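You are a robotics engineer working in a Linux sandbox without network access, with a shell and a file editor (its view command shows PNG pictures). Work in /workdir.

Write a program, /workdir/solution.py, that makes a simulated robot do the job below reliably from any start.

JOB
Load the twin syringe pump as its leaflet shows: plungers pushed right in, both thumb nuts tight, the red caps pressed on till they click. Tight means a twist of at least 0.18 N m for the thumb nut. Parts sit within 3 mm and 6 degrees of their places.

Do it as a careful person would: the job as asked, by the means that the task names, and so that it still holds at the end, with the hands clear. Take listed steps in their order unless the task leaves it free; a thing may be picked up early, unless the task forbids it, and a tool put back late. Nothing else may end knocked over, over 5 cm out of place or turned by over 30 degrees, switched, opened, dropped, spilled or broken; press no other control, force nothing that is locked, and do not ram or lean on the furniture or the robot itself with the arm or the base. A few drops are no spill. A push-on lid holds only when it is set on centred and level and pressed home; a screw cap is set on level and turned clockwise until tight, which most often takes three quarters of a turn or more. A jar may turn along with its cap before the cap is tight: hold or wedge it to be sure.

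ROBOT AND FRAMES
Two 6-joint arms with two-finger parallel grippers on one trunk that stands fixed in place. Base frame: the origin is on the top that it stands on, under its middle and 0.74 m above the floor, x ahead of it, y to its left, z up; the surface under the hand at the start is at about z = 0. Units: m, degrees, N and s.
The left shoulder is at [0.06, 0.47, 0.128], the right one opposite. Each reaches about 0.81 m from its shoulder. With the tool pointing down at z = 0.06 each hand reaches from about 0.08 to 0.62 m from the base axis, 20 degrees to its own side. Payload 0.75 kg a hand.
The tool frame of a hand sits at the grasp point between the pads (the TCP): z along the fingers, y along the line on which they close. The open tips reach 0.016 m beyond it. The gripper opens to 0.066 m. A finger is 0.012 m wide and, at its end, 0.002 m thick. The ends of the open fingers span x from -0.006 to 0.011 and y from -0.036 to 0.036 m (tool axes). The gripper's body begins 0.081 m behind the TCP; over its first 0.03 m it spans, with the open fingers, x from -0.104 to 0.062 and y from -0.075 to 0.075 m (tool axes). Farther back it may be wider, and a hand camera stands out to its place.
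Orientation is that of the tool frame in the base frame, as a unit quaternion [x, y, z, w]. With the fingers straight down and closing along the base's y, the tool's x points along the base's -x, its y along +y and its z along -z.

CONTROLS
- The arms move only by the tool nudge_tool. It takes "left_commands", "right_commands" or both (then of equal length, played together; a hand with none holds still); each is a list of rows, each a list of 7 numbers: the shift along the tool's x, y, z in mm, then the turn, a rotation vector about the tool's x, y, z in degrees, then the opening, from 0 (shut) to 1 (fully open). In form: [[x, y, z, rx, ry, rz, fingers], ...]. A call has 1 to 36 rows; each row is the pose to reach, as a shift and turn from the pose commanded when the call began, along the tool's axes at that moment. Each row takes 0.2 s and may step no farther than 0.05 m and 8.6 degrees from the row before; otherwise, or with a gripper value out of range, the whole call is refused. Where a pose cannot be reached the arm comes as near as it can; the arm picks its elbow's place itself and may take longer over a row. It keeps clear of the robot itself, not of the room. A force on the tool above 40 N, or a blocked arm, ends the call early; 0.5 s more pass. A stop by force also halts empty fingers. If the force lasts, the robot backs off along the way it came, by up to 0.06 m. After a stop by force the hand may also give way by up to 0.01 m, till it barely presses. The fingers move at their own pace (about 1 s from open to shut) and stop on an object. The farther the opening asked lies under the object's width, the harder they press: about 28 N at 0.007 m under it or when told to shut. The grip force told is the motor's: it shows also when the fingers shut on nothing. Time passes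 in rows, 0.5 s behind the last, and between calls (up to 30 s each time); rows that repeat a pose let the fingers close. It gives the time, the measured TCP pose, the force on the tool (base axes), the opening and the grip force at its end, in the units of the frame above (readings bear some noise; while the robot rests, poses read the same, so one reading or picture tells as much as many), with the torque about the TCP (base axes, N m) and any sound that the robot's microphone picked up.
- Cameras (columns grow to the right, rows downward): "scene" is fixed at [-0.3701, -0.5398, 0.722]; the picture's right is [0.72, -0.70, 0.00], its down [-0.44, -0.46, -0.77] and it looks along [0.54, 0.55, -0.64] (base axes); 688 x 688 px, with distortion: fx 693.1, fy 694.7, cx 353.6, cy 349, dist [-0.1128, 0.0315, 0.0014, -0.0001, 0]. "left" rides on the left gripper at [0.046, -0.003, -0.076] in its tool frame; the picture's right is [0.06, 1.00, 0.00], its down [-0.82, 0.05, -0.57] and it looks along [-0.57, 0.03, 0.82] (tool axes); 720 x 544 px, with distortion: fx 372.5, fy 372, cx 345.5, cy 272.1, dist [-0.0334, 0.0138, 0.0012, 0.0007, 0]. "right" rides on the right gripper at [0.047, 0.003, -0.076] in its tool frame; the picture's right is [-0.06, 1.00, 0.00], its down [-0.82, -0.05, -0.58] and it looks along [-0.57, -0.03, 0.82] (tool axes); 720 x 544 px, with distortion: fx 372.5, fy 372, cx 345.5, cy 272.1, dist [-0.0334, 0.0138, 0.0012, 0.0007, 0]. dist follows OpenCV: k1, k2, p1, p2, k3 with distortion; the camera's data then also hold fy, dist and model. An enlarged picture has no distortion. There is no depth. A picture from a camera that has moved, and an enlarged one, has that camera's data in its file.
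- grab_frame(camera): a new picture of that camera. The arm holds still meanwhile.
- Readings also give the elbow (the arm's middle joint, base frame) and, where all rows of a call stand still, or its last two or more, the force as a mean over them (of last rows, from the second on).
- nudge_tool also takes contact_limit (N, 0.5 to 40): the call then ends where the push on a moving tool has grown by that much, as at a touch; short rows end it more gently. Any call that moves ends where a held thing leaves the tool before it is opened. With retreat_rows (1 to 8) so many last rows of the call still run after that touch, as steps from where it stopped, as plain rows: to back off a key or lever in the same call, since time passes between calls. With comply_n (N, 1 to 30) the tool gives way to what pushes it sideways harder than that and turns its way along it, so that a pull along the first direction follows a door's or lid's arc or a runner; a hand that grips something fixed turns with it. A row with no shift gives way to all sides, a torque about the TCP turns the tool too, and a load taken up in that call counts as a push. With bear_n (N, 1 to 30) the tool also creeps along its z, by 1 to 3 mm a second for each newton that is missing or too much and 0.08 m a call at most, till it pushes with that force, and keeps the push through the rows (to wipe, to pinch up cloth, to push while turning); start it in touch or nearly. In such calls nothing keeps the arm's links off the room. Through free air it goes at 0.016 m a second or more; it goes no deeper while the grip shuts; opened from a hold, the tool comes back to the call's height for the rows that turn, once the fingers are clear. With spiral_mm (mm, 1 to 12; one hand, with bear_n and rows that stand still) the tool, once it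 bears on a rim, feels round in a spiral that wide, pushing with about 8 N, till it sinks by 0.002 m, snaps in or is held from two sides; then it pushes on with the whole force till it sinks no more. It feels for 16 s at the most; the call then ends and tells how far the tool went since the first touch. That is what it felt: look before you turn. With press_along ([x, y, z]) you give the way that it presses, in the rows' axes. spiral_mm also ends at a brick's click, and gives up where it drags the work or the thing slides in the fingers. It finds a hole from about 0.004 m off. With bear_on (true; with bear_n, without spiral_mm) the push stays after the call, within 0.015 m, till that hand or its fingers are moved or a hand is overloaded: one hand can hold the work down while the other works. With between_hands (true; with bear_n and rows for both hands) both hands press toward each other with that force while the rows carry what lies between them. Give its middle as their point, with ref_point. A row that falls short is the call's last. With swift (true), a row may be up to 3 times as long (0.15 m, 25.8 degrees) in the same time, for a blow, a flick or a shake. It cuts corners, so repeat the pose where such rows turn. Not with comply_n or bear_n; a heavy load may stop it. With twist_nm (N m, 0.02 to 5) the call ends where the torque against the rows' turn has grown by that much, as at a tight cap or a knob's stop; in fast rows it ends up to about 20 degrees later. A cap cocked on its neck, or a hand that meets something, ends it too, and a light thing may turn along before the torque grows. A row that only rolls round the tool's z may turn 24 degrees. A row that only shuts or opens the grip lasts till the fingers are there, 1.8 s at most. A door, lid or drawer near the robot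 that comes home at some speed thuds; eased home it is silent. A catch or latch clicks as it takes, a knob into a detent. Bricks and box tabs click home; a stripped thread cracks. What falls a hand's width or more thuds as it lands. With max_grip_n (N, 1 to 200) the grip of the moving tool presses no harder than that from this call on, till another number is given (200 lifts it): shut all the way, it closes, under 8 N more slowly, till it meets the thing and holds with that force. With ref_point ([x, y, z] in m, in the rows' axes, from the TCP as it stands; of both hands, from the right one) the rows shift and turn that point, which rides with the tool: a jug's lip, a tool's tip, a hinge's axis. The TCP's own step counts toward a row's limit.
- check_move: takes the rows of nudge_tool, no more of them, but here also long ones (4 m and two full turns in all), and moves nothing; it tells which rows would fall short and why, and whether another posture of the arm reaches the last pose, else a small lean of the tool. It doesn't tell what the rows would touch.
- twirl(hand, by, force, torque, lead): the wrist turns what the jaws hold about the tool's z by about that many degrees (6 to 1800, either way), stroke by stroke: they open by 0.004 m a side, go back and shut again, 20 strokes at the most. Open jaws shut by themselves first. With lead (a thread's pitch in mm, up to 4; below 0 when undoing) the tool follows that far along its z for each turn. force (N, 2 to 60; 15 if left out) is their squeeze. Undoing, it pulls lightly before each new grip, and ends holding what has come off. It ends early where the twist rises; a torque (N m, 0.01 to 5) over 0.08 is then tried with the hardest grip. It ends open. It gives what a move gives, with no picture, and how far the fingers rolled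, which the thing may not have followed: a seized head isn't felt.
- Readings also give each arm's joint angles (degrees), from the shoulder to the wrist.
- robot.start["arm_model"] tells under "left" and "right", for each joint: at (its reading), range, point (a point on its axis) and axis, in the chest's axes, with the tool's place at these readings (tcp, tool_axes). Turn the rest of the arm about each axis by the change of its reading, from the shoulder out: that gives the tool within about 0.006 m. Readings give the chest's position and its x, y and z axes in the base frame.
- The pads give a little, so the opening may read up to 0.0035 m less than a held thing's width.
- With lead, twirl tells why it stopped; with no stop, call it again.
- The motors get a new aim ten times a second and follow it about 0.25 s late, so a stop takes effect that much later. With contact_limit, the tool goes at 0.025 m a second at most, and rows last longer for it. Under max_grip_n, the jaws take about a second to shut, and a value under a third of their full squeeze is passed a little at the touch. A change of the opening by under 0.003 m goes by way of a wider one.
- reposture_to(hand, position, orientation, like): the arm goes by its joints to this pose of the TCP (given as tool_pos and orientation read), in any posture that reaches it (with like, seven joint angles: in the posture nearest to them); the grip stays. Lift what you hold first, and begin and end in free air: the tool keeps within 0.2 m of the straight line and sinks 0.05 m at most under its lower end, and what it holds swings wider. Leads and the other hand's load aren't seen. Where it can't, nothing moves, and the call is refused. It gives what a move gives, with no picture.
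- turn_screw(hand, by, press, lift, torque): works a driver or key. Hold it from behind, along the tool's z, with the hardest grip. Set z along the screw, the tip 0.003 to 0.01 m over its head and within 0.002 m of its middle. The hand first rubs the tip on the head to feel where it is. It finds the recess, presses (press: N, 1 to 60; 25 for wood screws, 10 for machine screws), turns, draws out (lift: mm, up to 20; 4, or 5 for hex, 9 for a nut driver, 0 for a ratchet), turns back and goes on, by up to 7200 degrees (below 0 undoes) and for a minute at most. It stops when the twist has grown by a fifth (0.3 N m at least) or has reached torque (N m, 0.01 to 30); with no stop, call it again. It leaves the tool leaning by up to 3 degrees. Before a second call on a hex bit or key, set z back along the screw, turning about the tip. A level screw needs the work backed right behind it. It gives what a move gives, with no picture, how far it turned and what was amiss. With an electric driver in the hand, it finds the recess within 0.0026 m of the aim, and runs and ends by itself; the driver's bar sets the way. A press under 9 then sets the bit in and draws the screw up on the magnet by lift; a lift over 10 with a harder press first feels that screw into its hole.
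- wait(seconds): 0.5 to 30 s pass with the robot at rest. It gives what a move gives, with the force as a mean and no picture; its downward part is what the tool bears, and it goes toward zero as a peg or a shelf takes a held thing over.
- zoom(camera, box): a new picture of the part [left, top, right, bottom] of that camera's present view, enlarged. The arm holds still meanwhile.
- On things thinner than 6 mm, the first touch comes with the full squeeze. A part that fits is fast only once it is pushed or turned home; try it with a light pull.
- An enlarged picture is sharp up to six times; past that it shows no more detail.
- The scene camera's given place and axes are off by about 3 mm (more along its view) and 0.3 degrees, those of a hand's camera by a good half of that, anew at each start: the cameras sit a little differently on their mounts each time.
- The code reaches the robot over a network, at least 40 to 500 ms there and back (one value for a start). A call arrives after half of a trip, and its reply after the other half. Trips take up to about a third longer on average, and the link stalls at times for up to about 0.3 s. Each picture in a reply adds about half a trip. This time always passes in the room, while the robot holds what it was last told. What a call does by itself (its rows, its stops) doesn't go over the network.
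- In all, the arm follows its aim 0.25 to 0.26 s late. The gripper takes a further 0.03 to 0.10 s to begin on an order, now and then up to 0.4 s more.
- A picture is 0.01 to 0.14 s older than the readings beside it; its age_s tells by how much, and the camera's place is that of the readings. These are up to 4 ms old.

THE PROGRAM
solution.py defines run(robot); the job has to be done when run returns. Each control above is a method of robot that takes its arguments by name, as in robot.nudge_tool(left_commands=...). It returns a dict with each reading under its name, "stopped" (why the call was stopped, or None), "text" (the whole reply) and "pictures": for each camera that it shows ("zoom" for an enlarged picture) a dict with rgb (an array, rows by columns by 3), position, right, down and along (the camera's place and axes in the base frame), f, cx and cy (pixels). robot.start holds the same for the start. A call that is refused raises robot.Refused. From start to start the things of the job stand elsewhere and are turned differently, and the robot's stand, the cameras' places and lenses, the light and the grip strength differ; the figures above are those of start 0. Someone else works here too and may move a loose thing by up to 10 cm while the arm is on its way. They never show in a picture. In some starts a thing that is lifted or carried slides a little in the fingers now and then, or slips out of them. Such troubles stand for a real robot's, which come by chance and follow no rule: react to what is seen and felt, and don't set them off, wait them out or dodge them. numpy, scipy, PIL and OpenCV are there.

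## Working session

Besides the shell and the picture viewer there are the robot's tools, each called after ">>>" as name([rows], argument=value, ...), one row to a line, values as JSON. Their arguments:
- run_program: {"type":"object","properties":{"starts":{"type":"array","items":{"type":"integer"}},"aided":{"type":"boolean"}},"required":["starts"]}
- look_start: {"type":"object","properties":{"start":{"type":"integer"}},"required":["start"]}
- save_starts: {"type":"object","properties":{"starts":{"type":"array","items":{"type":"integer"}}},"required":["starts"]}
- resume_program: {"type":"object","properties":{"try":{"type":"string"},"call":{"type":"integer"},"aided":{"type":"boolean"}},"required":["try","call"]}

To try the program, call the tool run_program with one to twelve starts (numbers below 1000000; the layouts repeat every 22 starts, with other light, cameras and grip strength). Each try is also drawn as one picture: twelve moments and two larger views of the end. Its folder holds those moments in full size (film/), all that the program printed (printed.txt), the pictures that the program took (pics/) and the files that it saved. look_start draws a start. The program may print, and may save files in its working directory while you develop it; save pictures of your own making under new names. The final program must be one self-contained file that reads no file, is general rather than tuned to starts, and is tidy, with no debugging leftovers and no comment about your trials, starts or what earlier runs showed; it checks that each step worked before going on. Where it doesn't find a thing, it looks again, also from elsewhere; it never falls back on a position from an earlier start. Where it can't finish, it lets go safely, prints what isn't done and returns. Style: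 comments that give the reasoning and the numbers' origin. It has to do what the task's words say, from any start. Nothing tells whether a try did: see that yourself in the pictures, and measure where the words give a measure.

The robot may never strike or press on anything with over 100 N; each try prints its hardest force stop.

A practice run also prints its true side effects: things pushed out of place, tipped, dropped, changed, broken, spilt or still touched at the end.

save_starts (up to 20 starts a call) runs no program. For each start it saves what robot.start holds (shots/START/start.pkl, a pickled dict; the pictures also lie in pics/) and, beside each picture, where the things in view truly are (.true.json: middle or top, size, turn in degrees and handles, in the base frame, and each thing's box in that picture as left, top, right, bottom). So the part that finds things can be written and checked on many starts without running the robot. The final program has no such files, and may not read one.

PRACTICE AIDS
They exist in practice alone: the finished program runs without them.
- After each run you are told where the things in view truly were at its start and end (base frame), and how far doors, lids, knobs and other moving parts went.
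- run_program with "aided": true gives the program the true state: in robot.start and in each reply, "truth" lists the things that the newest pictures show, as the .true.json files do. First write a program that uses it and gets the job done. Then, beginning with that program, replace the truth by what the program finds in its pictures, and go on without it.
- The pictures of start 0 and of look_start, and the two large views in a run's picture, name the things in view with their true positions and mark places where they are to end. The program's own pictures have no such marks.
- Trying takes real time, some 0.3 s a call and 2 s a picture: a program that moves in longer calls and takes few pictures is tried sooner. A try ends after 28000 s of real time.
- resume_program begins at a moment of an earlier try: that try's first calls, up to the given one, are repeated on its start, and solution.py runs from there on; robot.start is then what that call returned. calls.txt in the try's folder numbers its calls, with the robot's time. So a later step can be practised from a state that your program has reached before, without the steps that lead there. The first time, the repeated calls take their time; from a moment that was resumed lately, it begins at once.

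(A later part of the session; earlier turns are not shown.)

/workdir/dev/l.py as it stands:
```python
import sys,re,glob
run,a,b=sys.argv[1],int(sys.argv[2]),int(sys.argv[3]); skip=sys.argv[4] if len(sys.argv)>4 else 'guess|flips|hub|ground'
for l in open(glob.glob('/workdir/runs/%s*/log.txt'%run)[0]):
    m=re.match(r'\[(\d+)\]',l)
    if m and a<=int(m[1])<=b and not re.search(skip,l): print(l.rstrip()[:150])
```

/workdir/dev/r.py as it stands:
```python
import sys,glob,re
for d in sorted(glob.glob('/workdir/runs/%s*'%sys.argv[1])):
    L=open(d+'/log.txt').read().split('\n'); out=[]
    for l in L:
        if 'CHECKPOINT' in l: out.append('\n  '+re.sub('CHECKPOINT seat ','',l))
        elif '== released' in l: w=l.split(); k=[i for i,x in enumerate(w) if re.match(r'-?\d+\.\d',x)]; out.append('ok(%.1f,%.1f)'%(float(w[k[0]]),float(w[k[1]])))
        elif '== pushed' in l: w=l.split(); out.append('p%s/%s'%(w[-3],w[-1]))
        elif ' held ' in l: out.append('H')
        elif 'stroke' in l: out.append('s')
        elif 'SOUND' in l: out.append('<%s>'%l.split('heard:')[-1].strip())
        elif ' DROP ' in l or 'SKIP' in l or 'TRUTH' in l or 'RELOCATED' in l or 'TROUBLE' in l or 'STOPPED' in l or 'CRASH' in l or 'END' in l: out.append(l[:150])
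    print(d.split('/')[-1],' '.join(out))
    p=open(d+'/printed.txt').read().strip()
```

>>> run_program(starts=[51,44,46,47,49,50,52,53], aided=true)

```text
start 51: the program ran to its end; ended at 1570 s after 893 calls; force stops 0; side effects: none; picture: runs/042_start51/film.png
truly, at the start (base frame, m): syringe pump middle [0.18, 0.12, 0.056], turned -90.0 degrees; syringe barrel middle [0.08, -0.114, 0.029], turned -95.0 degrees; plunger middle [0.185, -0.116, 0.029], turned -94.0 degrees; syringe barrel middle [0.13, -0.113, 0.029], turned -93.0 degrees; plunger middle [0.235, -0.116, 0.029], turned -77.0 degrees; clamp bar middle [-0.01, -0.246, 0.005], turned -59.0 degrees; pusher yoke middle [0.33, -0.188, 0.017], turned 88.0 degrees; tip cap middle [0.08, -0.225, 0.029], turned 0.0 degrees; thumb nut middle [0.185, -0.225, 0.017], turned 90.0 degrees; tip cap middle [0.125, -0.225, 0.029], turned 0.0 degrees; thumb nut middle [0.259, -0.26, 0.017], turned 108.0 degrees; syringe pump leaflet middle [0.436, 0.156, 0.133], turned -90.0 degrees; red collection tube middle [0.355, -0.552, 0.043], turned -90.0 degrees; green collection tube middle [0.399, -0.552, 0.043], turned -90.0 degrees; blue collection tube middle [0.311, -0.552, 0.043], turned -90.0 degrees; vacuum gauge middle [0.449, -0.552, 0.03], turned -90.0 degrees
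truly, at the end (base frame, m): syringe pump middle [0.18, 0.12, 0.056], turned -90.0 degrees; syringe barrel middle [0.214, 0.165, 0.082], turned -92.0 degrees; plunger middle [0.146, 0.133, 0.081], turned -91.0 degrees; syringe barrel middle [0.146, 0.164, 0.082], turned -91.0 degrees; plunger middle [0.214, 0.133, 0.081], turned -91.0 degrees; clamp bar middle [0.181, 0.132, 0.096], turned 90.0 degrees; pusher yoke middle [0.179, 0.062, 0.083], turned -89.0 degrees; tip cap middle [0.214, 0.218, 0.082], turned 0.0 degrees; thumb nut middle [0.18, 0.132, 0.107], turned 66.0 degrees; tip cap middle [0.146, 0.217, 0.082], turned -180.0 degrees; thumb nut middle [0.18, 0.054, 0.108], turned 104.0 degrees; blue collection tube middle [0.311, -0.552, 0.043], turned -90.0 degrees; red collection tube middle [0.355, -0.552, 0.043], turned -90.0 degrees; yellow collection tube middle [0.267, -0.552, 0.043], turned -90.0 degrees; extraction cartridge middle [0.313, -0.599, 0.043], turned -90.0 degrees; extraction cartridge middle [0.355, -0.598, 0.043], turned -90.0 degrees

start 44: the program ran to its end; ended at 1267 s after 830 calls; force stops 0; side effects: none; picture: runs/042_start44/film.png
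truly, at the start (base frame, m): syringe pump middle [0.18, 0.12, 0.056], turned -90.0 degrees; syringe barrel middle [0.08, -0.114, 0.029], turned -95.0 degrees; plunger middle [0.185, -0.117, 0.029], turned -94.0 degrees; syringe barrel middle [0.13, -0.114, 0.029], turned -94.0 degrees; plunger middle [0.235, -0.117, 0.029], turned -78.0 degrees; clamp bar middle [-0.011, -0.247, 0.005], turned -135.0 degrees; pusher yoke middle [0.332, -0.216, 0.017], turned 94.0 degrees; tip cap middle [0.08, -0.225, 0.029], turned 0.0 degrees; thumb nut middle [0.161, -0.234, 0.017], turned -99.0 degrees; tip cap middle [0.125, -0.225, 0.029], turned 0.0 degrees; thumb nut middle [0.256, -0.271, 0.017], turned 79.0 degrees; syringe pump leaflet middle [0.445, 0.084, 0.133], turned -98.0 degrees; parts board middle [0.16, -0.205, 0.013], turned -90.0 degrees; blue collection tube middle [0.311, -0.552, 0.043], turned -90.0 degrees; red collection tube middle [0.355, -0.552, 0.043], turned -90.0 degrees; yellow collection tube middle [0.267, -0.552, 0.043], turned -90.0 degrees
truly, at the end (base frame, m): syringe pump middle [0.18, 0.12, 0.056], turned -90.0 degrees; syringe barrel middle [0.214, 0.164, 0.082], turned -115.0 degrees; plunger middle [0.146, 0.133, 0.081], turned -92.0 degrees; syringe barrel middle [0.146, 0.164, 0.082], turned -97.0 degrees; plunger middle [0.214, 0.133, 0.081], turned -98.0 degrees; clamp bar middle [0.181, 0.132, 0.096], turned -90.0 degrees; pusher yoke middle [0.181, 0.062, 0.083], turned -91.0 degrees; tip cap middle [0.214, 0.217, 0.082], turned -1.0 degrees; thumb nut middle [0.18, 0.132, 0.107], turned -59.0 degrees; tip cap middle [0.146, 0.217, 0.082], turned 0.0 degrees; thumb nut middle [0.18, 0.054, 0.108], turned -97.0 degrees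; blue collection tube middle [0.311, -0.552, 0.043], turned -90.0 degrees; red collection tube middle [0.355, -0.552, 0.043], turned -90.0 degrees; yellow collection tube middle [0.267, -0.552, 0.043], turned -90.0 degrees; extraction cartridge middle [0.313, -0.599, 0.043], turned -90.0 degrees; extraction cartridge middle [0.355, -0.598, 0.043], turned -90.0 degrees

start 46: the program ran to its end; ended at 1515 s after 845 calls; force stops 0; side effects: none; picture: runs/042_start46/film.png
truly, at the start (base frame, m): syringe pump middle [0.18, 0.12, 0.056], turned -90.0 degrees; syringe barrel middle [0.112, -0.102, 0.029], turned -97.0 degrees; plunger middle [0.217, -0.108, 0.029], turned -101.0 degrees; syringe barrel middle [0.162, -0.104, 0.029], turned -95.0 degrees; plunger middle [0.267, -0.11, 0.029], turned -79.0 degrees; clamp bar middle [0.012, -0.29, 0.005], turned -138.0 degrees; pusher yoke middle [0.345, -0.249, 0.017], turned 30.0 degrees; tip cap middle [0.108, -0.213, 0.029], turned -2.0 degrees; thumb nut middle [0.213, -0.217, 0.017], turned 88.0 degrees; tip cap middle [0.153, -0.215, 0.029], turned -2.0 degrees; thumb nut middle [0.314, -0.159, 0.007], turned -81.0 degrees; syringe pump leaflet middle [0.466, 0.088, 0.133], turned -92.0 degrees; parts board middle [0.189, -0.196, 0.013], turned -92.0 degrees; blue collection tube middle [0.311, -0.552, 0.043], turned -90.0 degrees; red collection tube middle [0.355, -0.552, 0.043], turned -90.0 degrees; yellow collection tube middle [0.267, -0.552, 0.043], turned -90.0 degrees
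truly, at the end (base frame, m): syringe pump middle [0.18, 0.12, 0.056], turned -90.0 degrees; syringe barrel middle [0.214, 0.164, 0.082], turned -97.0 degrees; plunger middle [0.146, 0.133, 0.081], turned -92.0 degrees; syringe barrel middle [0.146, 0.164, 0.082], turned -98.0 degrees; plunger middle [0.214, 0.133, 0.081], turned -92.0 degrees; clamp bar middle [0.18, 0.132, 0.096], turned -90.0 degrees; pusher yoke middle [0.18, 0.062, 0.083], turned -90.0 degrees; tip cap middle [0.214, 0.217, 0.082], turned 0.0 degrees; thumb nut middle [0.18, 0.054, 0.108], turned 34.0 degrees; tip cap middle [0.146, 0.217, 0.082], turned 0.0 degrees; thumb nut middle [0.18, 0.132, 0.107], turned 41.0 degrees; blue collection tube middle [0.311, -0.552, 0.043], turned -90.0 degrees; red collection tube middle [0.355, -0.552, 0.043], turned -90.0 degrees; yellow collection tube middle [0.267, -0.552, 0.043], turned -90.0 degrees; extraction cartridge middle [0.313, -0.599, 0.043], turned -90.0 degrees; extraction cartridge middle [0.355, -0.598, 0.043], turned -90.0 degrees
trying again: the picture does not show the thumb nut as expected

start 47: the program ran to its end; ended at 961 s after 618 calls; force stops 0; side effects: none; picture: runs/042_start47/film.png
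truly, at the start (base frame, m): syringe pump middle [0.18, 0.12, 0.056], turned -90.0 degrees; syringe barrel middle [0.084, -0.107, 0.029], turned -94.0 degrees; plunger middle [0.189, -0.109, 0.029], turned -89.0 degrees; syringe barrel middle [0.134, -0.107, 0.029], turned -92.0 degrees; plunger middle [0.239, -0.109, 0.029], turned -70.0 degrees; clamp bar middle [0.096, -0.285, 0.015], turned -57.0 degrees; pusher yoke middle [0.238, -0.377, 0.025], turned -126.0 degrees; tip cap middle [0.084, -0.218, 0.029], turned 0.0 degrees; thumb nut middle [0.189, -0.218, 0.017], turned 90.0 degrees; tip cap middle [0.129, -0.218, 0.029], turned 0.0 degrees; thumb nut middle [0.269, -0.239, 0.017], turned -164.0 degrees; blue collection tube middle [0.311, -0.552, 0.043], turned -90.0 degrees; yellow collection tube middle [0.267, -0.552, 0.043], turned -90.0 degrees; red collection tube middle [0.355, -0.552, 0.043], turned -90.0 degrees; green collection tube middle [0.399, -0.552, 0.043], turned -90.0 degrees; extraction cartridge middle [0.269, -0.599, 0.043], turned -90.0 degrees
truly, at the end (base frame, m): syringe pump middle [0.18, 0.12, 0.056], turned -90.0 degrees; syringe barrel middle [0.214, 0.164, 0.082], turned -120.0 degrees; plunger middle [0.146, 0.133, 0.081], turned -90.0 degrees; syringe barrel middle [0.146, 0.164, 0.082], turned -91.0 degrees; plunger middle [0.214, 0.132, 0.081], turned -99.0 degrees; clamp bar middle [0.181, 0.132, 0.096], turned 90.0 degrees; pusher yoke middle [0.241, -0.455, 0.017], turned -133.0 degrees; tip cap middle [0.084, -0.218, 0.029], turned 0.0 degrees; thumb nut middle [0.18, 0.132, 0.107], turned -60.0 degrees; tip cap middle [0.129, -0.218, 0.029], turned 0.0 degrees; thumb nut middle [0.269, -0.239, 0.017],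 turned -164.0 degrees; blue collection tube middle [0.311, -0.552, 0.043], turned -90.0 degrees; red collection tube middle [0.355, -0.552, 0.043], turned -90.0 degrees; yellow collection tube middle [0.267, -0.552, 0.043], turned -90.0 degrees; extraction cartridge middle [0.313, -0.599, 0.043], turned -90.0 degrees; extraction cartridge middle [0.355, -0.598, 0.043], turned -90.0 degrees
trying again: the picture does not show the barrel as expected
trying again: the picture does not show the yoke as expected
trying again: the yoke is the other way round than it seemed
trying again: no hand can take the yoke as it lies
trying again: no hand can take the yoke as it lies
trying again: no hand can take the yoke as it lies
trying again: no hand can take the yoke as it lies
trying again: the yoke sits in the hand so that it cannot go to its place
giving up: the right arm was stopped on its way: stopped in row 8 (right hand): the held thing left the tool; the commanded pose is now the measured one
not done: yoke
not done: thumb nut
not done: cap
not done: cap

start 49: the program ran to its end; ended at 1237 s after 886 calls; force stops 0; side effects: none; picture: runs/042_start49/film.png
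truly, at the start (base frame, m): syringe pump middle [0.18, 0.22, 0.056], turned -90.0 degrees; syringe barrel middle [0.09, -0.001, 0.029], turned -96.0 degrees; plunger middle [0.195, -0.004, 0.029], turned -102.0 degrees; syringe barrel middle [0.14, -0.001, 0.029], turned -94.0 degrees; plunger middle [0.245, -0.005, 0.029], turned -86.0 degrees; clamp bar middle [0.086, -0.185, 0.015], turned -47.0 degrees; pusher yoke middle [0.214, -0.33, 0.017], turned 66.0 degrees; tip cap middle [0.089, -0.112, 0.029], turned 0.0 degrees; thumb nut middle [0.194, -0.113, 0.017], turned 90.0 degrees; tip cap middle [0.134, -0.113, 0.029], turned 0.0 degrees; thumb nut middle [0.331, -0.102, 0.007], turned -61.0 degrees; syringe pump leaflet middle [0.467, 0.11, 0.133], turned -90.0 degrees; parts board middle [0.169, -0.093, 0.013], turned -90.0 degrees; red collection tube middle [0.355, -0.452, 0.043], turned -90.0 degrees; green collection tube middle [0.399, -0.452, 0.043], turned -90.0 degrees; vacuum gauge middle [0.449, -0.452, 0.03], turned -90.0 degrees
truly, at the end (base frame, m): syringe pump middle [0.177, 0.226, 0.056], turned -91.0 degrees; syringe barrel middle [0.212, 0.269, 0.082], turned -85.0 degrees; plunger middle [0.143, 0.24, 0.081], turned -91.0 degrees; syringe barrel middle [0.144, 0.271, 0.082], turned -92.0 degrees; plunger middle [0.211, 0.238, 0.081], turned -89.0 degrees; clamp bar middle [0.177, 0.238, 0.096], turned 89.0 degrees; pusher yoke middle [0.176, 0.168, 0.083], turned -91.0 degrees; tip cap middle [0.213, 0.322, 0.082], turned -7.0 degrees; thumb nut middle [0.177, 0.238, 0.107], turned -6.0 degrees; tip cap middle [0.145, 0.324, 0.082], turned -1.0 degrees; thumb nut middle [0.176, 0.16, 0.108], turned 125.0 degrees; extraction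 cartridge middle [0.313, -0.499, 0.043], turned -90.0 degrees; extraction cartridge middle [0.355, -0.498, 0.043], turned -90.0 degrees; extraction cartridge middle [0.269, -0.499, 0.043], turned -90.0 degrees; blue collection tube middle [0.311, -0.452, 0.043], turned -90.0 degrees; extraction cartridge middle [0.399, -0.5, 0.043], turned -90.0 degrees
trying again: the picture does not show the plunger and the pump as expected

start 50: the program ran to its end; ended at 1267 s after 783 calls; force stops 0; side effects: none; picture: runs/042_start50/film.png
truly, at the start (base frame, m): syringe pump middle [0.18, 0.12, 0.056], turned -90.0 degrees; syringe barrel middle [0.089, -0.131, 0.029], turned -92.0 degrees; plunger middle [0.194, -0.13, 0.029], turned -81.0 degrees; syringe barrel middle [0.139, -0.129, 0.029], turned -91.0 degrees; plunger middle [0.244, -0.129, 0.029], turned -65.0 degrees; clamp bar middle [-0.01, -0.182, 0.005], turned -76.0 degrees; pusher yoke middle [0.249, -0.395, 0.025], turned 51.0 degrees; tip cap middle [0.092, -0.242, 0.029], turned 2.0 degrees; thumb nut middle [0.189, -0.228, 0.017], turned 13.0 degrees; tip cap middle [0.137, -0.241, 0.029], turned 2.0 degrees; thumb nut middle [0.297, -0.178, 0.007], turned 17.0 degrees; red collection tube middle [0.355, -0.552, 0.043], turned -90.0 degrees; green collection tube middle [0.399, -0.552, 0.043], turned -90.0 degrees; blue collection tube middle [0.311, -0.552, 0.043], turned -90.0 degrees; yellow collection tube middle [0.267, -0.552, 0.043], turned -90.0 degrees; vacuum gauge middle [0.449, -0.552, 0.03], turned -90.0 degrees
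truly, at the end (base frame, m): syringe pump middle [0.18, 0.119, 0.056], turned -90.0 degrees; syringe barrel middle [0.214, 0.163, 0.082], turned -104.0 degrees; plunger middle [0.146, 0.132, 0.081], turned -92.0 degrees; syringe barrel middle [0.146, 0.163, 0.082], turned -99.0 degrees; plunger middle [0.214, 0.131, 0.081], turned -94.0 degrees; clamp bar middle [0.18, 0.131, 0.096], turned -90.0 degrees; pusher yoke middle [0.18, 0.061, 0.083], turned -90.0 degrees; tip cap middle [0.214, 0.216, 0.082], turned 180.0 degrees; thumb nut middle [0.18, 0.053, 0.108], turned 59.0 degrees; tip cap middle [0.146, 0.216, 0.082], turned -180.0 degrees; thumb nut middle [0.18, 0.131, 0.107], turned -100.0 degrees; blue collection tube middle [0.311, -0.552, 0.043], turned -90.0 degrees; red collection tube middle [0.355, -0.552, 0.043], turned -90.0 degrees; yellow collection tube middle [0.267, -0.552, 0.043], turned -90.0 degrees; extraction cartridge middle [0.313, -0.599, 0.043], turned -90.0 degrees; extraction cartridge middle [0.355, -0.598, 0.043], turned -90.0 degrees

start 52: the program ran to its end; ended at 1194 s after 845 calls; force stops 0; side effects: none; picture: runs/042_start52/film.png
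truly, at the start (base frame, m): syringe pump middle [0.18, 0.12, 0.056], turned -90.0 degrees; syringe barrel middle [0.08, -0.114, 0.029], turned -94.0 degrees; plunger middle [0.185, -0.117, 0.029], turned -93.0 degrees; syringe barrel middle [0.13, -0.114, 0.029], turned -93.0 degrees; plunger middle [0.235, -0.116, 0.029], turned -75.0 degrees; clamp bar middle [0.097, -0.34, 0.015], turned 96.0 degrees; pusher yoke middle [0.24, -0.417, 0.022], turned 179.0 degrees; tip cap middle [0.08, -0.225, 0.029], turned 0.0 degrees; thumb nut middle [0.167, -0.217, 0.017], turned -65.0 degrees; tip cap middle [0.125, -0.225, 0.029], turned 0.0 degrees; thumb nut middle [0.28, -0.325, 0.009], turned 28.0 degrees; yellow collection tube middle [0.267, -0.552, 0.043], turned -90.0 degrees; parts board middle [0.16, -0.205, 0.013], turned -90.0 degrees; blue collection tube middle [0.311, -0.552, 0.043], turned -90.0 degrees; red collection tube middle [0.355, -0.552, 0.043], turned -90.0 degrees; extraction cartridge middle [0.269, -0.599, 0.043], turned -90.0 degrees
truly, at the end (base frame, m): syringe pump middle [0.18, 0.118, 0.056], turned -90.0 degrees; syringe barrel middle [0.214, 0.163, 0.082], turned -89.0 degrees; plunger middle [0.146, 0.132, 0.081], turned -92.0 degrees; syringe barrel middle [0.146, 0.163, 0.082], turned -94.0 degrees; plunger middle [0.214, 0.131, 0.081], turned -90.0 degrees; clamp bar middle [0.179, 0.13, 0.096], turned -91.0 degrees; pusher yoke middle [0.179, 0.059, 0.083], turned -90.0 degrees; tip cap middle [0.214, 0.215, 0.082], turned -1.0 degrees; thumb nut middle [0.18, 0.13, 0.107], turned -125.0 degrees; tip cap middle [0.146, 0.215, 0.082], turned -1.0 degrees; thumb nut middle [0.179, 0.052, 0.108], turned 68.0 degrees; blue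 collection tube middle [0.311, -0.552, 0.043], turned -90.0 degrees; red collection tube middle [0.355, -0.552, 0.043], turned -90.0 degrees; extraction cartridge middle [0.313, -0.599, 0.043], turned -90.0 degrees; extraction cartridge middle [0.355, -0.598, 0.043], turned -90.0 degrees; yellow collection tube middle [0.267, -0.552, 0.043], turned -90.0 degrees
trying again: the picture does not show the thumb nut as expected

start 53: the program ran to its end; ended at 1198 s after 818 calls; force stops 0; side effects: none; picture: runs/042_start53/film.png
truly, at the start (base frame, m): syringe pump middle [0.18, 0.12, 0.056], turned -90.0 degrees; syringe barrel middle [0.08, -0.114, 0.029], turned -94.0 degrees; plunger middle [0.185, -0.117, 0.029], turned -86.0 degrees; syringe barrel middle [0.13, -0.114, 0.029], turned -93.0 degrees; plunger middle [0.235, -0.117, 0.029], turned -65.0 degrees; clamp bar middle [-0.017, -0.298, 0.005], turned 170.0 degrees; pusher yoke middle [0.297, -0.217, 0.022], turned -8.0 degrees; tip cap middle [0.08, -0.225, 0.029], turned 0.0 degrees; thumb nut middle [0.185, -0.225, 0.017], turned 90.0 degrees; tip cap middle [0.125, -0.225, 0.029], turned 0.0 degrees; thumb nut middle [0.313, -0.307, 0.007], turned -123.0 degrees; blue collection tube middle [0.311, -0.552, 0.043], turned -90.0 degrees; yellow collection tube middle [0.267, -0.552, 0.043], turned -90.0 degrees; red collection tube middle [0.355, -0.552, 0.043], turned -90.0 degrees; green collection tube middle [0.399, -0.552, 0.043], turned -90.0 degrees; parts board middle [0.16, -0.205, 0.013], turned -90.0 degrees
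truly, at the end (base frame, m): syringe pump middle [0.18, 0.12, 0.056], turned -90.0 degrees; syringe barrel middle [0.214, 0.164, 0.082], turned -101.0 degrees; plunger middle [0.146, 0.133, 0.081], turned -92.0 degrees; syringe barrel middle [0.146, 0.164, 0.082], turned -97.0 degrees; plunger middle [0.214, 0.133, 0.081], turned -93.0 degrees; clamp bar middle [0.18, 0.132, 0.096], turned -90.0 degrees; pusher yoke middle [0.181, 0.062, 0.083], turned -90.0 degrees; tip cap middle [0.08, -0.227, 0.029], turned 0.0 degrees; thumb nut middle [0.097, -0.024, 0.007], turned 106.0 degrees; tip cap middle [0.125, -0.227, 0.029], turned 0.0 degrees; thumb nut middle [0.18, 0.132, 0.107], turned 170.0 degrees; blue collection tube middle [0.311, -0.552, 0.043], turned -90.0 degrees; red collection tube middle [0.355, -0.552, 0.043], turned -90.0 degrees; extraction cartridge middle [0.313, -0.599, 0.043], turned -90.0 degrees; yellow collection tube middle [0.267, -0.552, 0.043], turned -90.0 degrees; extraction cartridge middle [0.355, -0.598, 0.043], turned -90.0 degrees
trying again: the left arm was stopped on its way: out of reach, approached as far as the arm can: row 3 (row 3: the arm would meet the robot's body; short by 0.004 m and 0.0 degrees)
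trying again: the left arm was stopped on its way: out of reach, approached as far as the arm can: row 3 (row 3: the arm would meet the robot's body; short by 0.006 m and 0.0 degrees)
trying again: the fingers do not get round the thumb nut
trying again: the fingers do not get round the thumb nut
trying again: the fingers do not get round the thumb nut
trying again: the left arm was stopped on its way: out of reach, approached as far as the arm can: row 1 (row 1: the arm would meet the robot's body; short by 0.003 m and 0.0 degrees)
trying again: the fingers do not get round the thumb nut
giving up: the left arm was stopped on its way: out of reach, approached as far as the arm can: row 3 (row 3: the arm would meet the robot's body; short by 0.004 m and 0.0 degrees)
not done: thumb nut
not done: cap
not done: cap
```

```bash
cd /workdir; python dev/r.py 042 | cut -c1-220
```

```text
042_start44 
  [31] 0 barrel H p-0.3/0.8 ok(-0.5,0.8) 
  [71] 1 barrel H p2.9/6.0 p-0.1/0.8 ok(0.2,0.4) 
  [121] 2 clamp bar H H p0.3/0.6 ok(1.4,0.6) 
  [195] 3 thumb nut H H p-1.5/0.4 s s s s s s s s ok(-6.2,0.2) 
  [387] 4 plunger H p29.5/0.8 p-0.4/1.6 ok(-0.2,1.3) 
  [437] 5 plunger H p30.1/0.4 p-0.2/0.7 ok(0.1,1.1) 
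  [494] 6 yoke H p3.0/0.6 p1.2/0.9 ok(0.5,0.9) 
  [550] 7 thumb nut H p-0.3/0.3 s s s s s s s s ok(-5.6,0.3) 
  [709] 8 cap H H <snap> ok(-0.8,1.6) 
  [762] 9 cap H H <snap> ok(-0.9,1.5) [830] END
042_start46 
  [24] 0 barrel H p-0.1/0.4 ok(-0.6,0.3) 
  [65] 1 barrel H p-0.2/0.8 ok(-0.3,0.8) 
  [115] 2 clamp bar H H p0.6/0.6 ok(1.8,0.6) 
  [175] 3 thumb nut H [206] TROUBLE the picture does not show the thumb nut as expected  
  [206] 3 thumb nut H H p-1.0/0.1 s s s s s s s s ok(-6.1,0.4) 
  [417] 4 plunger H p27.0/0.1 p-0.6/0.2 ok(-0.2,0.3) 
  [470] 5 plunger H p27.3/1.8 p-0.1/0.9 ok(-0.0,1.1) 
  [517] 6 yoke H p6.9/1.0 p1.6/0.8 ok(0.6,0.7) 
  [567] 7 thumb nut H p-0.7/0.3 s s s s s s s s ok(-5.3,0.4) 
  [719] 8 cap H H <snap> ok(-0.2,1.2) 
  [781] 9 cap H H <snap> ok(-0.7,1.3) [845] END
042_start47 
  [21] 0 barrel H p0.2/0.7 ok(1.0,0.3) 
  [57] 1 barrel [60] TROUBLE the picture does not show the barrel as expected  
  [60] 1 barrel H p0.1/0.6 ok(0.8,0.1) 
  [114] 2 clamp bar H H p0.6/0.6 ok(1.5,0.3) 
  [181] 3 thumb nut H H p-1.6/0.6 s s s s s s s s ok(-6.3,0.4) 
  [415] 4 plunger H p28.8/0.5 p-0.3/1.0 ok(-0.1,1.0) 
  [466] 5 plunger H p27.1/0.6 p0.2/1.9 ok(0.6,1.5) 
  [510] 6 yoke [513] TROUBLE the picture does not show the yoke as expected  
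  [513] 6 yoke [525] TROUBLE the yoke is the other way round than it seemed  
  [525] 6 yoke [534] TROUBLE no hand can take the yoke as it lies  
  [534] 6 yoke [543] TROUBLE no hand can take the yoke as it lies  
  [543] 6 yoke [552] TROUBLE no hand can take the yoke as it lies  
  [552] 6 yoke [561] TROUBLE no hand can take the yoke as it lies  
  [561] 6 yoke H [581] TROUBLE the yoke sits in the hand so that it cannot go to its place  
  [581] 6 yoke H H [618] END
042_start49 
  [27] 0 barrel H p-0.6/0.7 ok(-0.8,0.7) 
  [63] 1 barrel H p-0.6/0.9 ok(-1.2,0.9) 
  [105] 2 clamp bar H H p0.4/0.7 ok(0.7,0.6) 
  [166] 3 thumb nut H H p-1.1/0.2 s s s s s s s s ok(-5.9,0.4) 
  [376] 4 plunger H p28.8/1.4 p-0.2/0.6 ok(0.4,0.7) 
  [432] 5 plunger H [462] TROUBLE the picture does not show the plunger and the pump as expected  
  [462] 5 plunger H p27.6/0.9 p0.4/0.2 ok(1.0,0.8) 
  [541] 6 yoke H H p1.2/0.4 ok(0.4,0.6) 
  [615] 7 thumb nut H H p-0.2/0.4 s s s s s s s s ok(-5.3,0.4) 
  [787] 8 cap H <snap> ok(-0.8,1.3) 
  [826] 9 cap H p-0.8/2.1 p-0.8/1.7 <snap> ok(-1.4,1.4) [886] END
042_start50 
  [24] 0 barrel H p-0.2/0.9 ok(0.3,0.4) 
  [61] 1 barrel H p0.1/0.7 ok(0.6,0.1) 
  [103] 2 clamp bar H H p0.2/0.6 ok(1.8,0.6) 
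  [162] 3 thumb nut H H p-1.5/0.5 s s s s s s s s ok(-6.1,0.3) 
  [346] 4 plunger H p29.2/0.9 p-0.5/0.8 ok(-0.1,1.0) 
  [397] 5 plunger H p28.2/0.4 p-0.1/1.3 ok(0.3,1.3) 
  [447] 6 yoke H p1.3/1.0 ok(-0.0,0.9) 
  [487] 7 thumb nut H p-0.8/0.5 s s s s s s s s s ok(-5.4,0.5) 
  [665] 8 cap H H <snap> ok(-0.6,1.4) 
  [726] 9 cap H H <snap> ok(-0.9,1.6) [783] END
042_start51 
  [66] 0 barrel H p-0.1/0.8 ok(0.5,0.3) 
  [111] 1 barrel H p1.9/0.3 ok(0.6,1.3) 
  [143] 2 clamp bar H H p0.5/0.9 ok(1.6,0.6) 
  [217] 3 thumb nut H H p-2.0/0.7 s s s s s s s s ok(-6.4,0.3) 
  [440] 4 plunger H p27.3/1.3 p-0.3/1.0 ok(-0.2,1.5) 
  [501] 5 plunger H p27.9/1.0 p0.1/0.7 ok(0.4,1.0) 
  [554] 6 yoke H p1.5/0.2 ok(-0.0,0.6) 
  [603] 7 thumb nut H p-1.1/0.7 s s s s s s s s ok(-5.3,0.5) 
  [774] 8 cap H H <snap> ok(-1.1,2.6) 
  [831] 9 cap H H <snap> ok(-0.1,1.9) [893] END
042_start52 
  [25] 0 barrel H p-0.3/0.8 ok(-0.0,0.4) 
  [79] 1 barrel H p-0.2/0.1 ok(-0.3,0.2) 
  [119] 2 clamp bar H H p0.1/0.7 ok(1.0,0.9) 
  [191] 3 thumb nut H H p-1.1/0.2 s s s s s s s s ok(-5.9,0.3) 
  [378] 4 plunger H p29.7/2.1 p-0.5/0.3 ok(0.1,0.1) 
  [429] 5 plunger H p28.5/0.9 p-0.9/1.1 ok(-0.7,1.3) 
  [476] 6 yoke H p0.9/0.7 ok(0.2,0.6) 
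  [530] 7 thumb nut [534] TROUBLE the picture does not show the thumb nut as expected  
  [534] 7 thumb nut H p-0.6/0.4 s s s s s s s s ok(-5.3,0.6) 
  [722] 8 cap H H <snap> ok(-0.6,1.4) 
  [785] 9 cap H H <snap> ok(-0.0,1.2) [845] END
042_start53 
  [27] 0 barrel H p-0.3/0.8 ok(-0.1,0.5) 
  [63] 1 barrel H p0.5/0.6 ok(0.9,0.3) 
  [106] 2 clamp bar H H p0.4/0.8 ok(1.3,0.3) 
  [172] 3 thumb nut H [199] TROUBLE the left arm was stopped on its way: out of reach, approached as far as the arm can: row 3 (row 3: the arm would meet the robot's body;  
  [199] 3 thumb nut [216] TROUBLE the left arm was stopped on its way: out of reach, approached as far as the arm can: row 3 (row 3: the arm would meet the robot's body;  
  [216] 3 thumb nut H H p-0.8/0.1 s s s s s s s s ok(-5.6,0.2) 
  [422] 4 plunger H p30.1/0.9 p-0.5/0.9 ok(-0.3,1.2) 
  [474] 5 plunger H p30.4/0.7 p-0.6/2.0 ok(-0.4,1.6) 
  [526] 6 yoke H p11.2/1.2 p2.8/0.8 ok(0.3,0.5) 
  [581] 7 thumb nut [622] TROUBLE the fingers do not get round the thumb nut  
  [622] 7 thumb nut [674] TROUBLE the fingers do not get round the thumb nut  
  [674] 7 thumb nut [718] TROUBLE the fingers do not get round the thumb nut  
  [718] 7 thumb nut [747] TROUBLE the left arm was stopped on its way: out of reach, approached as far as the arm can: row 1 (row 1: the arm would meet the robot's body;  
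  [747] 7 thumb nut [798] TROUBLE the fingers do not get round the thumb nut  
  [798] 7 thumb nut [816] TROUBLE the left arm was stopped on its way: out of reach, approached as far as the arm can: row 3 (row 3: the arm would meet the robot's body;  [818] END
```

```bash
cd /workdir; python dev/l.py 042_start53 590 830 'guess|push left|align' | grep -v '^\[[0-9]*\] [0-9.]* \[' | cut -c1-200 | head -150
```

```text
[590]    hub 0.93 0.05
[590]    ground thumb nut [-0.1  0. ] 0.6 doubt 0 up [ 0.1  0.  57.3]
[590] look left pump 0.97/8 board 0.58/271 thumb 0.72/73 | board 0.58/270 thumb 0.73/72 cam [ 0.1  0.3 -0.4  0.2 -0.2 -0.2] 0.7s
[592]    settle stands on something [-0.6  3.7 -6.9] [ 0.3  3.7 15.7]
[594]    hub 0.92 0.03
[594]    ground thumb nut [-0.2  0.1] 0.9 doubt 0 up [ 0.2 -0.  57.3]
[594] look left pump 0.98/10 board 0.56/260 thumb 0.72/81 cam [-0.1 -0.3  0.2  0.1 -0.2 -0.2] 0.3s
[597]    settle stands on something [-0.2  4.3 -6.2] [-1.2  0.3 12.9]
[603]    hub 0.92 0.04
[603]    ground thumb nut [-0.3  0. ] 1.1 doubt 0 up [ 0.3 -0.  57.3]
[603] look left pump 0.96/9 board 0.55/261 thumb 0.71/79 cam [ 0.3  0.3 -0.2  0.   0.   0. ] 0.4s
[606]    settle stands on something [-0.3  1.6 -6.3] [ 0.6  2.8 23.5]
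[611]    hub 0.92 0.04
[611]    ground thumb nut [-0.4  0. ] 1.1 doubt 0 up [ 0.3  0.  57.3]
[611] look left pump 0.94/9 board 0.55/247 thumb 0.72/76 cam [-0.1 -0.1 -0.1  0.1 -0.1 -0.1] 0.3s
[613]    settle stands on something [-1.2  0.5 -6.5] [ 0.2 16.6 14.9]
[622]    hub 0.92 0.04
[622]    ground thumb nut [-0.4 -0. ] 1.1 doubt 0 up [ 0.4  0.  57.3]
[622] look left pump 0.96/9 board 0.55/254 thumb 0.73/78 cam [-0.1  0.1  0.1  0.1 -0.  -0. ] 0.3s
[622] TROUBLE the fingers do not get round the thumb nut
[622] CHECKPOINT seat 7 thumb nut
[626] look scene pump 0.78/142 board 0.86/299 cam [ 0.  -0.3 -0.2 -0.   0.  -0. ] 0.1s
[629] look right pump 0.83/184 board 0.87/318 cam [-0.9 -0.7 -1.  -0.3 -0.1  0. ] 0.1s
[629]    ground thumb nut [-0.4  1.1] 1.8 doubt 0 up [ 0.1 -0.  57.3]
[632] look right pump 0.76/208 board 0.90/72 cam [ 0.5  0.2 -0.1 -0.1  0.1 -0.1] 0.1s
[632]    hub 0.95 0.02
[632]    ground thumb nut [0.1 0. ] 0.8 doubt 0 up [-0.  -0.  57.3]
[632] look right thumb 0.73/35 cam [ 0. -0.  0. -0. -0. -0.] 0.1s
[632] plan thumb nut cost 1.7 left grip 0 gape 17 False
[637]    hub 0.97 0.02
[637]    ground thumb nut [-0.1  0.1] -0.3 doubt 0 up [ 0.1 -0.  57.3]
[637] look left pump 0.96/58 board 0.70/266 thumb 0.65/61 cam [ 0.4  0.1  1.2 -0.3  0.2  0.2] 0.3s
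[642]    hub 0.93 0.04
[642]    ground thumb nut [-0.1  0. ] 0.1 doubt 0 up [ 0.   0.  57.3]
[642] look left pump 0.96/8 board 0.57/258 thumb 0.74/72 | board 0.58/259 thumb 0.73/73 cam [-0.3 -0.2 -0.5  0.2 -0.1 -0.2] 0.6s
[645]    settle stands on something [-1.6  2.2 -6.7] [-0.5 12.5 24.9]
[647]    hub 0.91 0.05
[647]    ground thumb nut [-0.1  0. ] 0.2 doubt 0 up [ 0.1  0.1 57.3]
[647] look left pump 0.93/10 board 0.55/220 thumb 0.72/82 cam [-0.3 -0.1  0.2 -0.  -0.1 -0.1] 0.3s
[650]    settle stands on something [-1.2  1.6 -6.4] [-0.5 11.2 21.6]
[657]    hub 0.92 0.05
[657]    ground thumb nut [-0.2 -0. ] 0.4 doubt 0 up [ 0.1  0.1 57.3]
[657] look left pump 0.97/9 board 0.55/231 thumb 0.73/79 cam [-0.3  0.1 -0.   0.1 -0.1 -0.1] 0.3s
[659]    settle stands on something [-0.4  0.5 -6.4] [-1.4 16.2 16.5]
[667]    hub 0.92 0.05
[667]    ground thumb nut [-0.2 -0. ] 0.4 doubt 0 up [ 0.1  0.1 57.3]
[667] look left pump 0.97/9 board 0.57/236 thumb 0.73/77 cam [ 0.   0.1  0.1  0.  -0.  -0. ] 0.3s
[669]    settle stands on something [ 0.2  0.6 -6. ] [-1.1 13.1 12.2]
[674]    hub 0.92 0.05
[674]    ground thumb nut [-0.2  0. ] 0.5 doubt 0 up [ 0.1  0.2 57.3]
[674] look left pump 0.97/9 board 0.56/234 thumb 0.75/76 cam [ 0.   0.1 -0.1  0.  -0.   0. ] 0.4s
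[674] TROUBLE the fingers do not get round the thumb nut
[674] CHECKPOINT seat 7 thumb nut
[677] look scene pump 0.77/137 board 0.86/290 cam [ 0.1 -0.1 -0.2 -0.  -0.   0. ] 0.1s
[680] look right pump 0.83/188 board 0.87/305 cam [-0.9 -0.4  0.  -0.1 -0.1  0.1] 0.1s
[680]    ground thumb nut [-0.5  0.5] 2.1 doubt 0 up [-0.  -0.  57.3]
[683] look right pump 0.75/194 board 0.89/93 cam [ 0.9  0.2 -0.2 -0.1  0.  -0.1] 0.1s
[683]    hub 0.94 0.02
[683]    ground thumb nut [-0.1  0. ] 0.8 doubt 0 up [-0.  -0.  57.3]
[683] look right thumb 0.71/35 cam [ 0. -0.  0. -0. -0. -0.] 0.1s
[683] plan thumb nut cost 0.6 left grip 0 gape 17 False
[688]    hub 0.95 0.04
[688]    ground thumb nut [-0.2  0.1] -0.7 doubt 0 up [-0.1 -0.1 57.3]
[688] look left pump 0.99/50 board 0.67/257 thumb 0.72/62 cam [ 0.1 -0.2  0.6 -0.1 -0.   0. ] 0.5s
[691]    hub 0.93 0.03
[691]    ground thumb nut [-0.2 -0. ] -0.2 doubt 0 up [-0.  -0.2 57.3]
[691] look left pump 0.98/8 board 0.57/272 thumb 0.74/75 | board 0.57/274 thumb 0.75/74 cam [-0.4  0.  -0.7  0.2 -0.1 -0.2] 0.9s
[693]    settle stands on something [-0.1  1.3 -6.9] [ 0.2  2.4 17.9]
[695]    hub 0.91 0.04
[695]    ground thumb nut [-0.3 -0.1] 0.1 doubt 0 up [ 0.  -0.3 57.3]
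[695] look left pump 0.94/10 board 0.56/236 thumb 0.70/80 cam [-0.  -0.2  0.1  0.1 -0.1 -0.1] 0.5s
[698]    settle stands on something [ 0.1  2.4 -6.3] [-2.5 16.9 17.8]
[704]    hub 0.92 0.04
[704]    ground thumb nut [-0.3 -0. ] 0.3 doubt 0 up [-0.  -0.3 57.3]
[704] look left pump 0.96/9 board 0.57/250 thumb 0.73/77 cam [-0.1  0.1  0.1  0.  -0.1 -0. ] 0.4s
[707]    settle stands on something [-0.   1.7 -6. ] [-1.1 16.2 16.8]
[710]    hub 0.92 0.05
[710]    ground thumb nut [-0.3 -0.1] 0.4 doubt 0 up [-0.  -0.3 57.3]
[710] look left pump 0.95/9 board 0.56/255 thumb 0.75/78 cam [-0.1  0.3  0.   0.  -0.  -0. ] 0.3s
[713]    settle stands on something [-0.5  1.7 -6. ] [-0.7  5.3 17.9]
[718]    hub 0.92 0.04
[718]    ground thumb nut [-0.4 -0. ] 0.5 doubt 0 up [-0.1 -0.3 57.3]
[718] look left pump 0.95/9 board 0.56/249 thumb 0.74/77 cam [-0.1 -0.2 -0.2  0.1 -0.  -0. ] 0.2s
[718] TROUBLE the fingers do not get round the thumb nut
[718] CHECKPOINT seat 7 thumb nut
[722] look scene pump 0.77/145 board 0.86/298 cam [-0.  -0.2 -0.1 -0.   0.  -0. ] 0.1s
[725] look right pump 0.82/179 board 0.86/340 cam [-0.6 -0.2 -0.2 -0.  -0.   0.1] 0.1s
[725]    ground thumb nut [-1.   0.5] 2.8 doubt 0 up [-0.1 -0.1 57.3]
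[728] look right pump 0.77/200 board 0.90/74 cam [ 0.1  0.4  0.   0.   0.  -0.1] 0.1s
[728]    hub 0.95 0.02
[728]    ground thumb nut [-0.1  0.1] 0.7 doubt 0 up [-0.  -0.  57.3]
[728] look right thumb 0.72/37 cam [ 0. -0.  0. -0. -0. -0.] 0.1s
[728] plan thumb nut cost 0.5 left grip 0 gape 17 False
[733]    hub 0.96 0.03
[733]    ground thumb nut [0.1 0.1] -0.9 doubt 0 up [-0.1  0.1 57.3]
[733] look left pump 0.99/48 board 0.67/257 thumb 0.69/61 cam [ 0.5  0.2  0.8 -0.2  0.1  0.1] 0.3s
[735]    hub 0.93 0.04
[735]    ground thumb nut [-0. -0.] -0.5 doubt 0 up [ 0.  -0.  57.3]
[735] look left pump 0.98/8 board 0.57/268 thumb 0.74/73 | board 0.57/267 thumb 0.74/73 cam [-0.3 -0.2 -0.6  0.2 -0.1 -0.2] 0.6s
[740]    settle stands on something [-1.4  0.4 -2.6] [ 1.8 -0.8 14.2]
[742]    hub 0.89 0.04
[742]    ground thumb nut [-0.1 -0.1] -0.1 doubt 0 up [ 0.1 -0.1 57.3]
[742] look left pump 0.98/10 board 0.58/231 thumb 0.64/79 cam [-0.1 -0.3 -0.9  0.2 -0.2 -0.3] 0.3s
[747] TROUBLE the left arm was stopped on its way: out of reach, approached as far as the arm can: row 1 (row 1: the arm would meet the robot's body; 
[747] CHECKPOINT seat 7 thumb nut
[750] look scene pump 0.76/145 board 0.85/300 cam [-0.  -0.2 -0.1 -0.   0.  -0. ] 0.0s
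[753] look left pump 0.90/198 board 0.78/318 cam [-0.4 -0.6  0.3 -0.7 -0.1  0.1] 0.1s
[753]    ground thumb nut [ 0.1 -0.1] 1.6 doubt 0 up [ 0.  -0.  57.3]
[756] look left pump 0.89/192 board 0.78/342 cam [-0.3 -2.4  1.4 -0.4  0.2  0.3] 0.1s
[756]    hub 0.94 0.04
[756]    ground thumb nut [0. 0.] 0.0 doubt 0 up [-0.   0.  57.3]
[756] look left thumb 0.82/35 cam [-0.  0. -0.  0. -0. -0.] 0.1s
[756] plan thumb nut cost 0.9 left grip 0 gape 17 False
[759]    hub 0.96 0.04
[759]    ground thumb nut [-0.  0.] 0.8 doubt 0 up [-0.  -0.  57.3]
[759] look left pump 0.99/90 board 0.66/250 thumb 0.77/58 cam [-0.2  0.2 -0.4  0.2 -0.2 -0.2] 0.1s
[761]    hub 0.93 0.05
[761]    ground thumb nut [-0.2  0. ] 0.9 doubt 0 up [-0.1 -0.1 57.3]
[761] look left pump 0.98/8 board 0.59/262 thumb 0.77/73 | board 0.59/261 thumb 0.77/73 cam [ 0.1  0.1 -0.5  0.3 -0.3 -0.3] 0.6s
[764]    settle stands on something [ 0.6  1.5 -5.9] [-0.6  6.3 20.2]
[766]    hub 0.91 0.04
[766]    ground thumb nut [-0.2  0.1] 0.9 doubt 0 up [-0.1 -0.1 57.3]
[766] look left pump 0.94/10 board 0.56/226 thumb 0.72/82 cam [ 0.1 -0.3 -0.4  0.2 -0.2 -0.2] 0.3s
[769]    settle stands on something [ 0.2  2.4 -5.6] [-1.3  4.  16.8]
[778]    hub 0.92 0.04
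[778]    ground thumb nut [-0.2  0.1] 1.0 doubt 0 up [-0.2 -0.1 57.3]
[778] look left pump 0.96/9 board 0.57/245 thumb 0.76/79 cam [ 0.   0.3 -0.3  0.1 -0.1 -0. ] 0.3s
[781]    settle stands on something [-0.5  1.8 -5.9] [ 0.5  6.4 17.4]
[789]    hub 0.92 0.04
[789]    ground thumb nut [-0.3  0.1] 1.0 doubt 0 up [-0.2 -0.1 57.3]
[789] look left pump 0.98/9 board 0.57/241 thumb 0.75/79 cam [-0.1  0.1  0.2  0.1 -0.1 -0. ] 0.3s
[792]    settle stands on something [ 0.2  2.  -5.6] [-2.3  7.7 16.7]
[798]    hub 0.92 0.04
[798]    ground thumb nut [-0.3  0.1] 1.0 doubt 0 up [-0.2 -0.1 57.3]
[798] look left pump 0.94/9 board 0.56/242 thumb 0.77/77 cam [-0.   0.1 -0.2  0.1 -0.1 -0.1] 0.3s
[798] TROUBLE the fingers do not get round the thumb nut
[798] CHECKPOINT seat 7 thumb nut
[802] look scene pump 0.76/141 board 0.85/291 cam [-0.  -0.1 -0.1 -0.  -0.  -0. ] 0.1s
[805] look right pump 0.81/177 board 0.87/322 cam [-0.3 -0.3  0.1 -0.  -0.1  0. ] 0.1s
[805]    ground thumb nut [-0.3  0.6] 2.1 doubt 0 up [-0.   0.  57.3]
[808] look right pump 0.76/203 board 0.90/70 cam [ 0.3  0.1 -0.3 -0.   0.1 -0.1] 0.1s
[808]    hub 0.95 0.01
[808]    ground thumb nut [-0.1 -0.1] 0.6 doubt 0 up [-0.  -0.  57.3]
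[808] look right thumb 0.68/36 cam [ 0. -0.  0. -0. -0. -0.] 0.1s
[808] plan thumb nut cost 0.2 left grip 0 gape 17 False
[812]    hub 0.96 0.02
[812]    ground thumb nut [-0.  -0.1] -0.9 doubt 0 up [-0.  -0.  57.3]
[812] look left pump 0.90/65 board 0.75/276 thumb 0.73/62 cam [-0.7 -1.6  0.7 -0.4  0.   0. ] 0.1s
[815]    hub 0.93 0.04
[815]    ground thumb nut [-0.1  0. ] -0.7 doubt 0 up [-0.1  0.  57.3]
```

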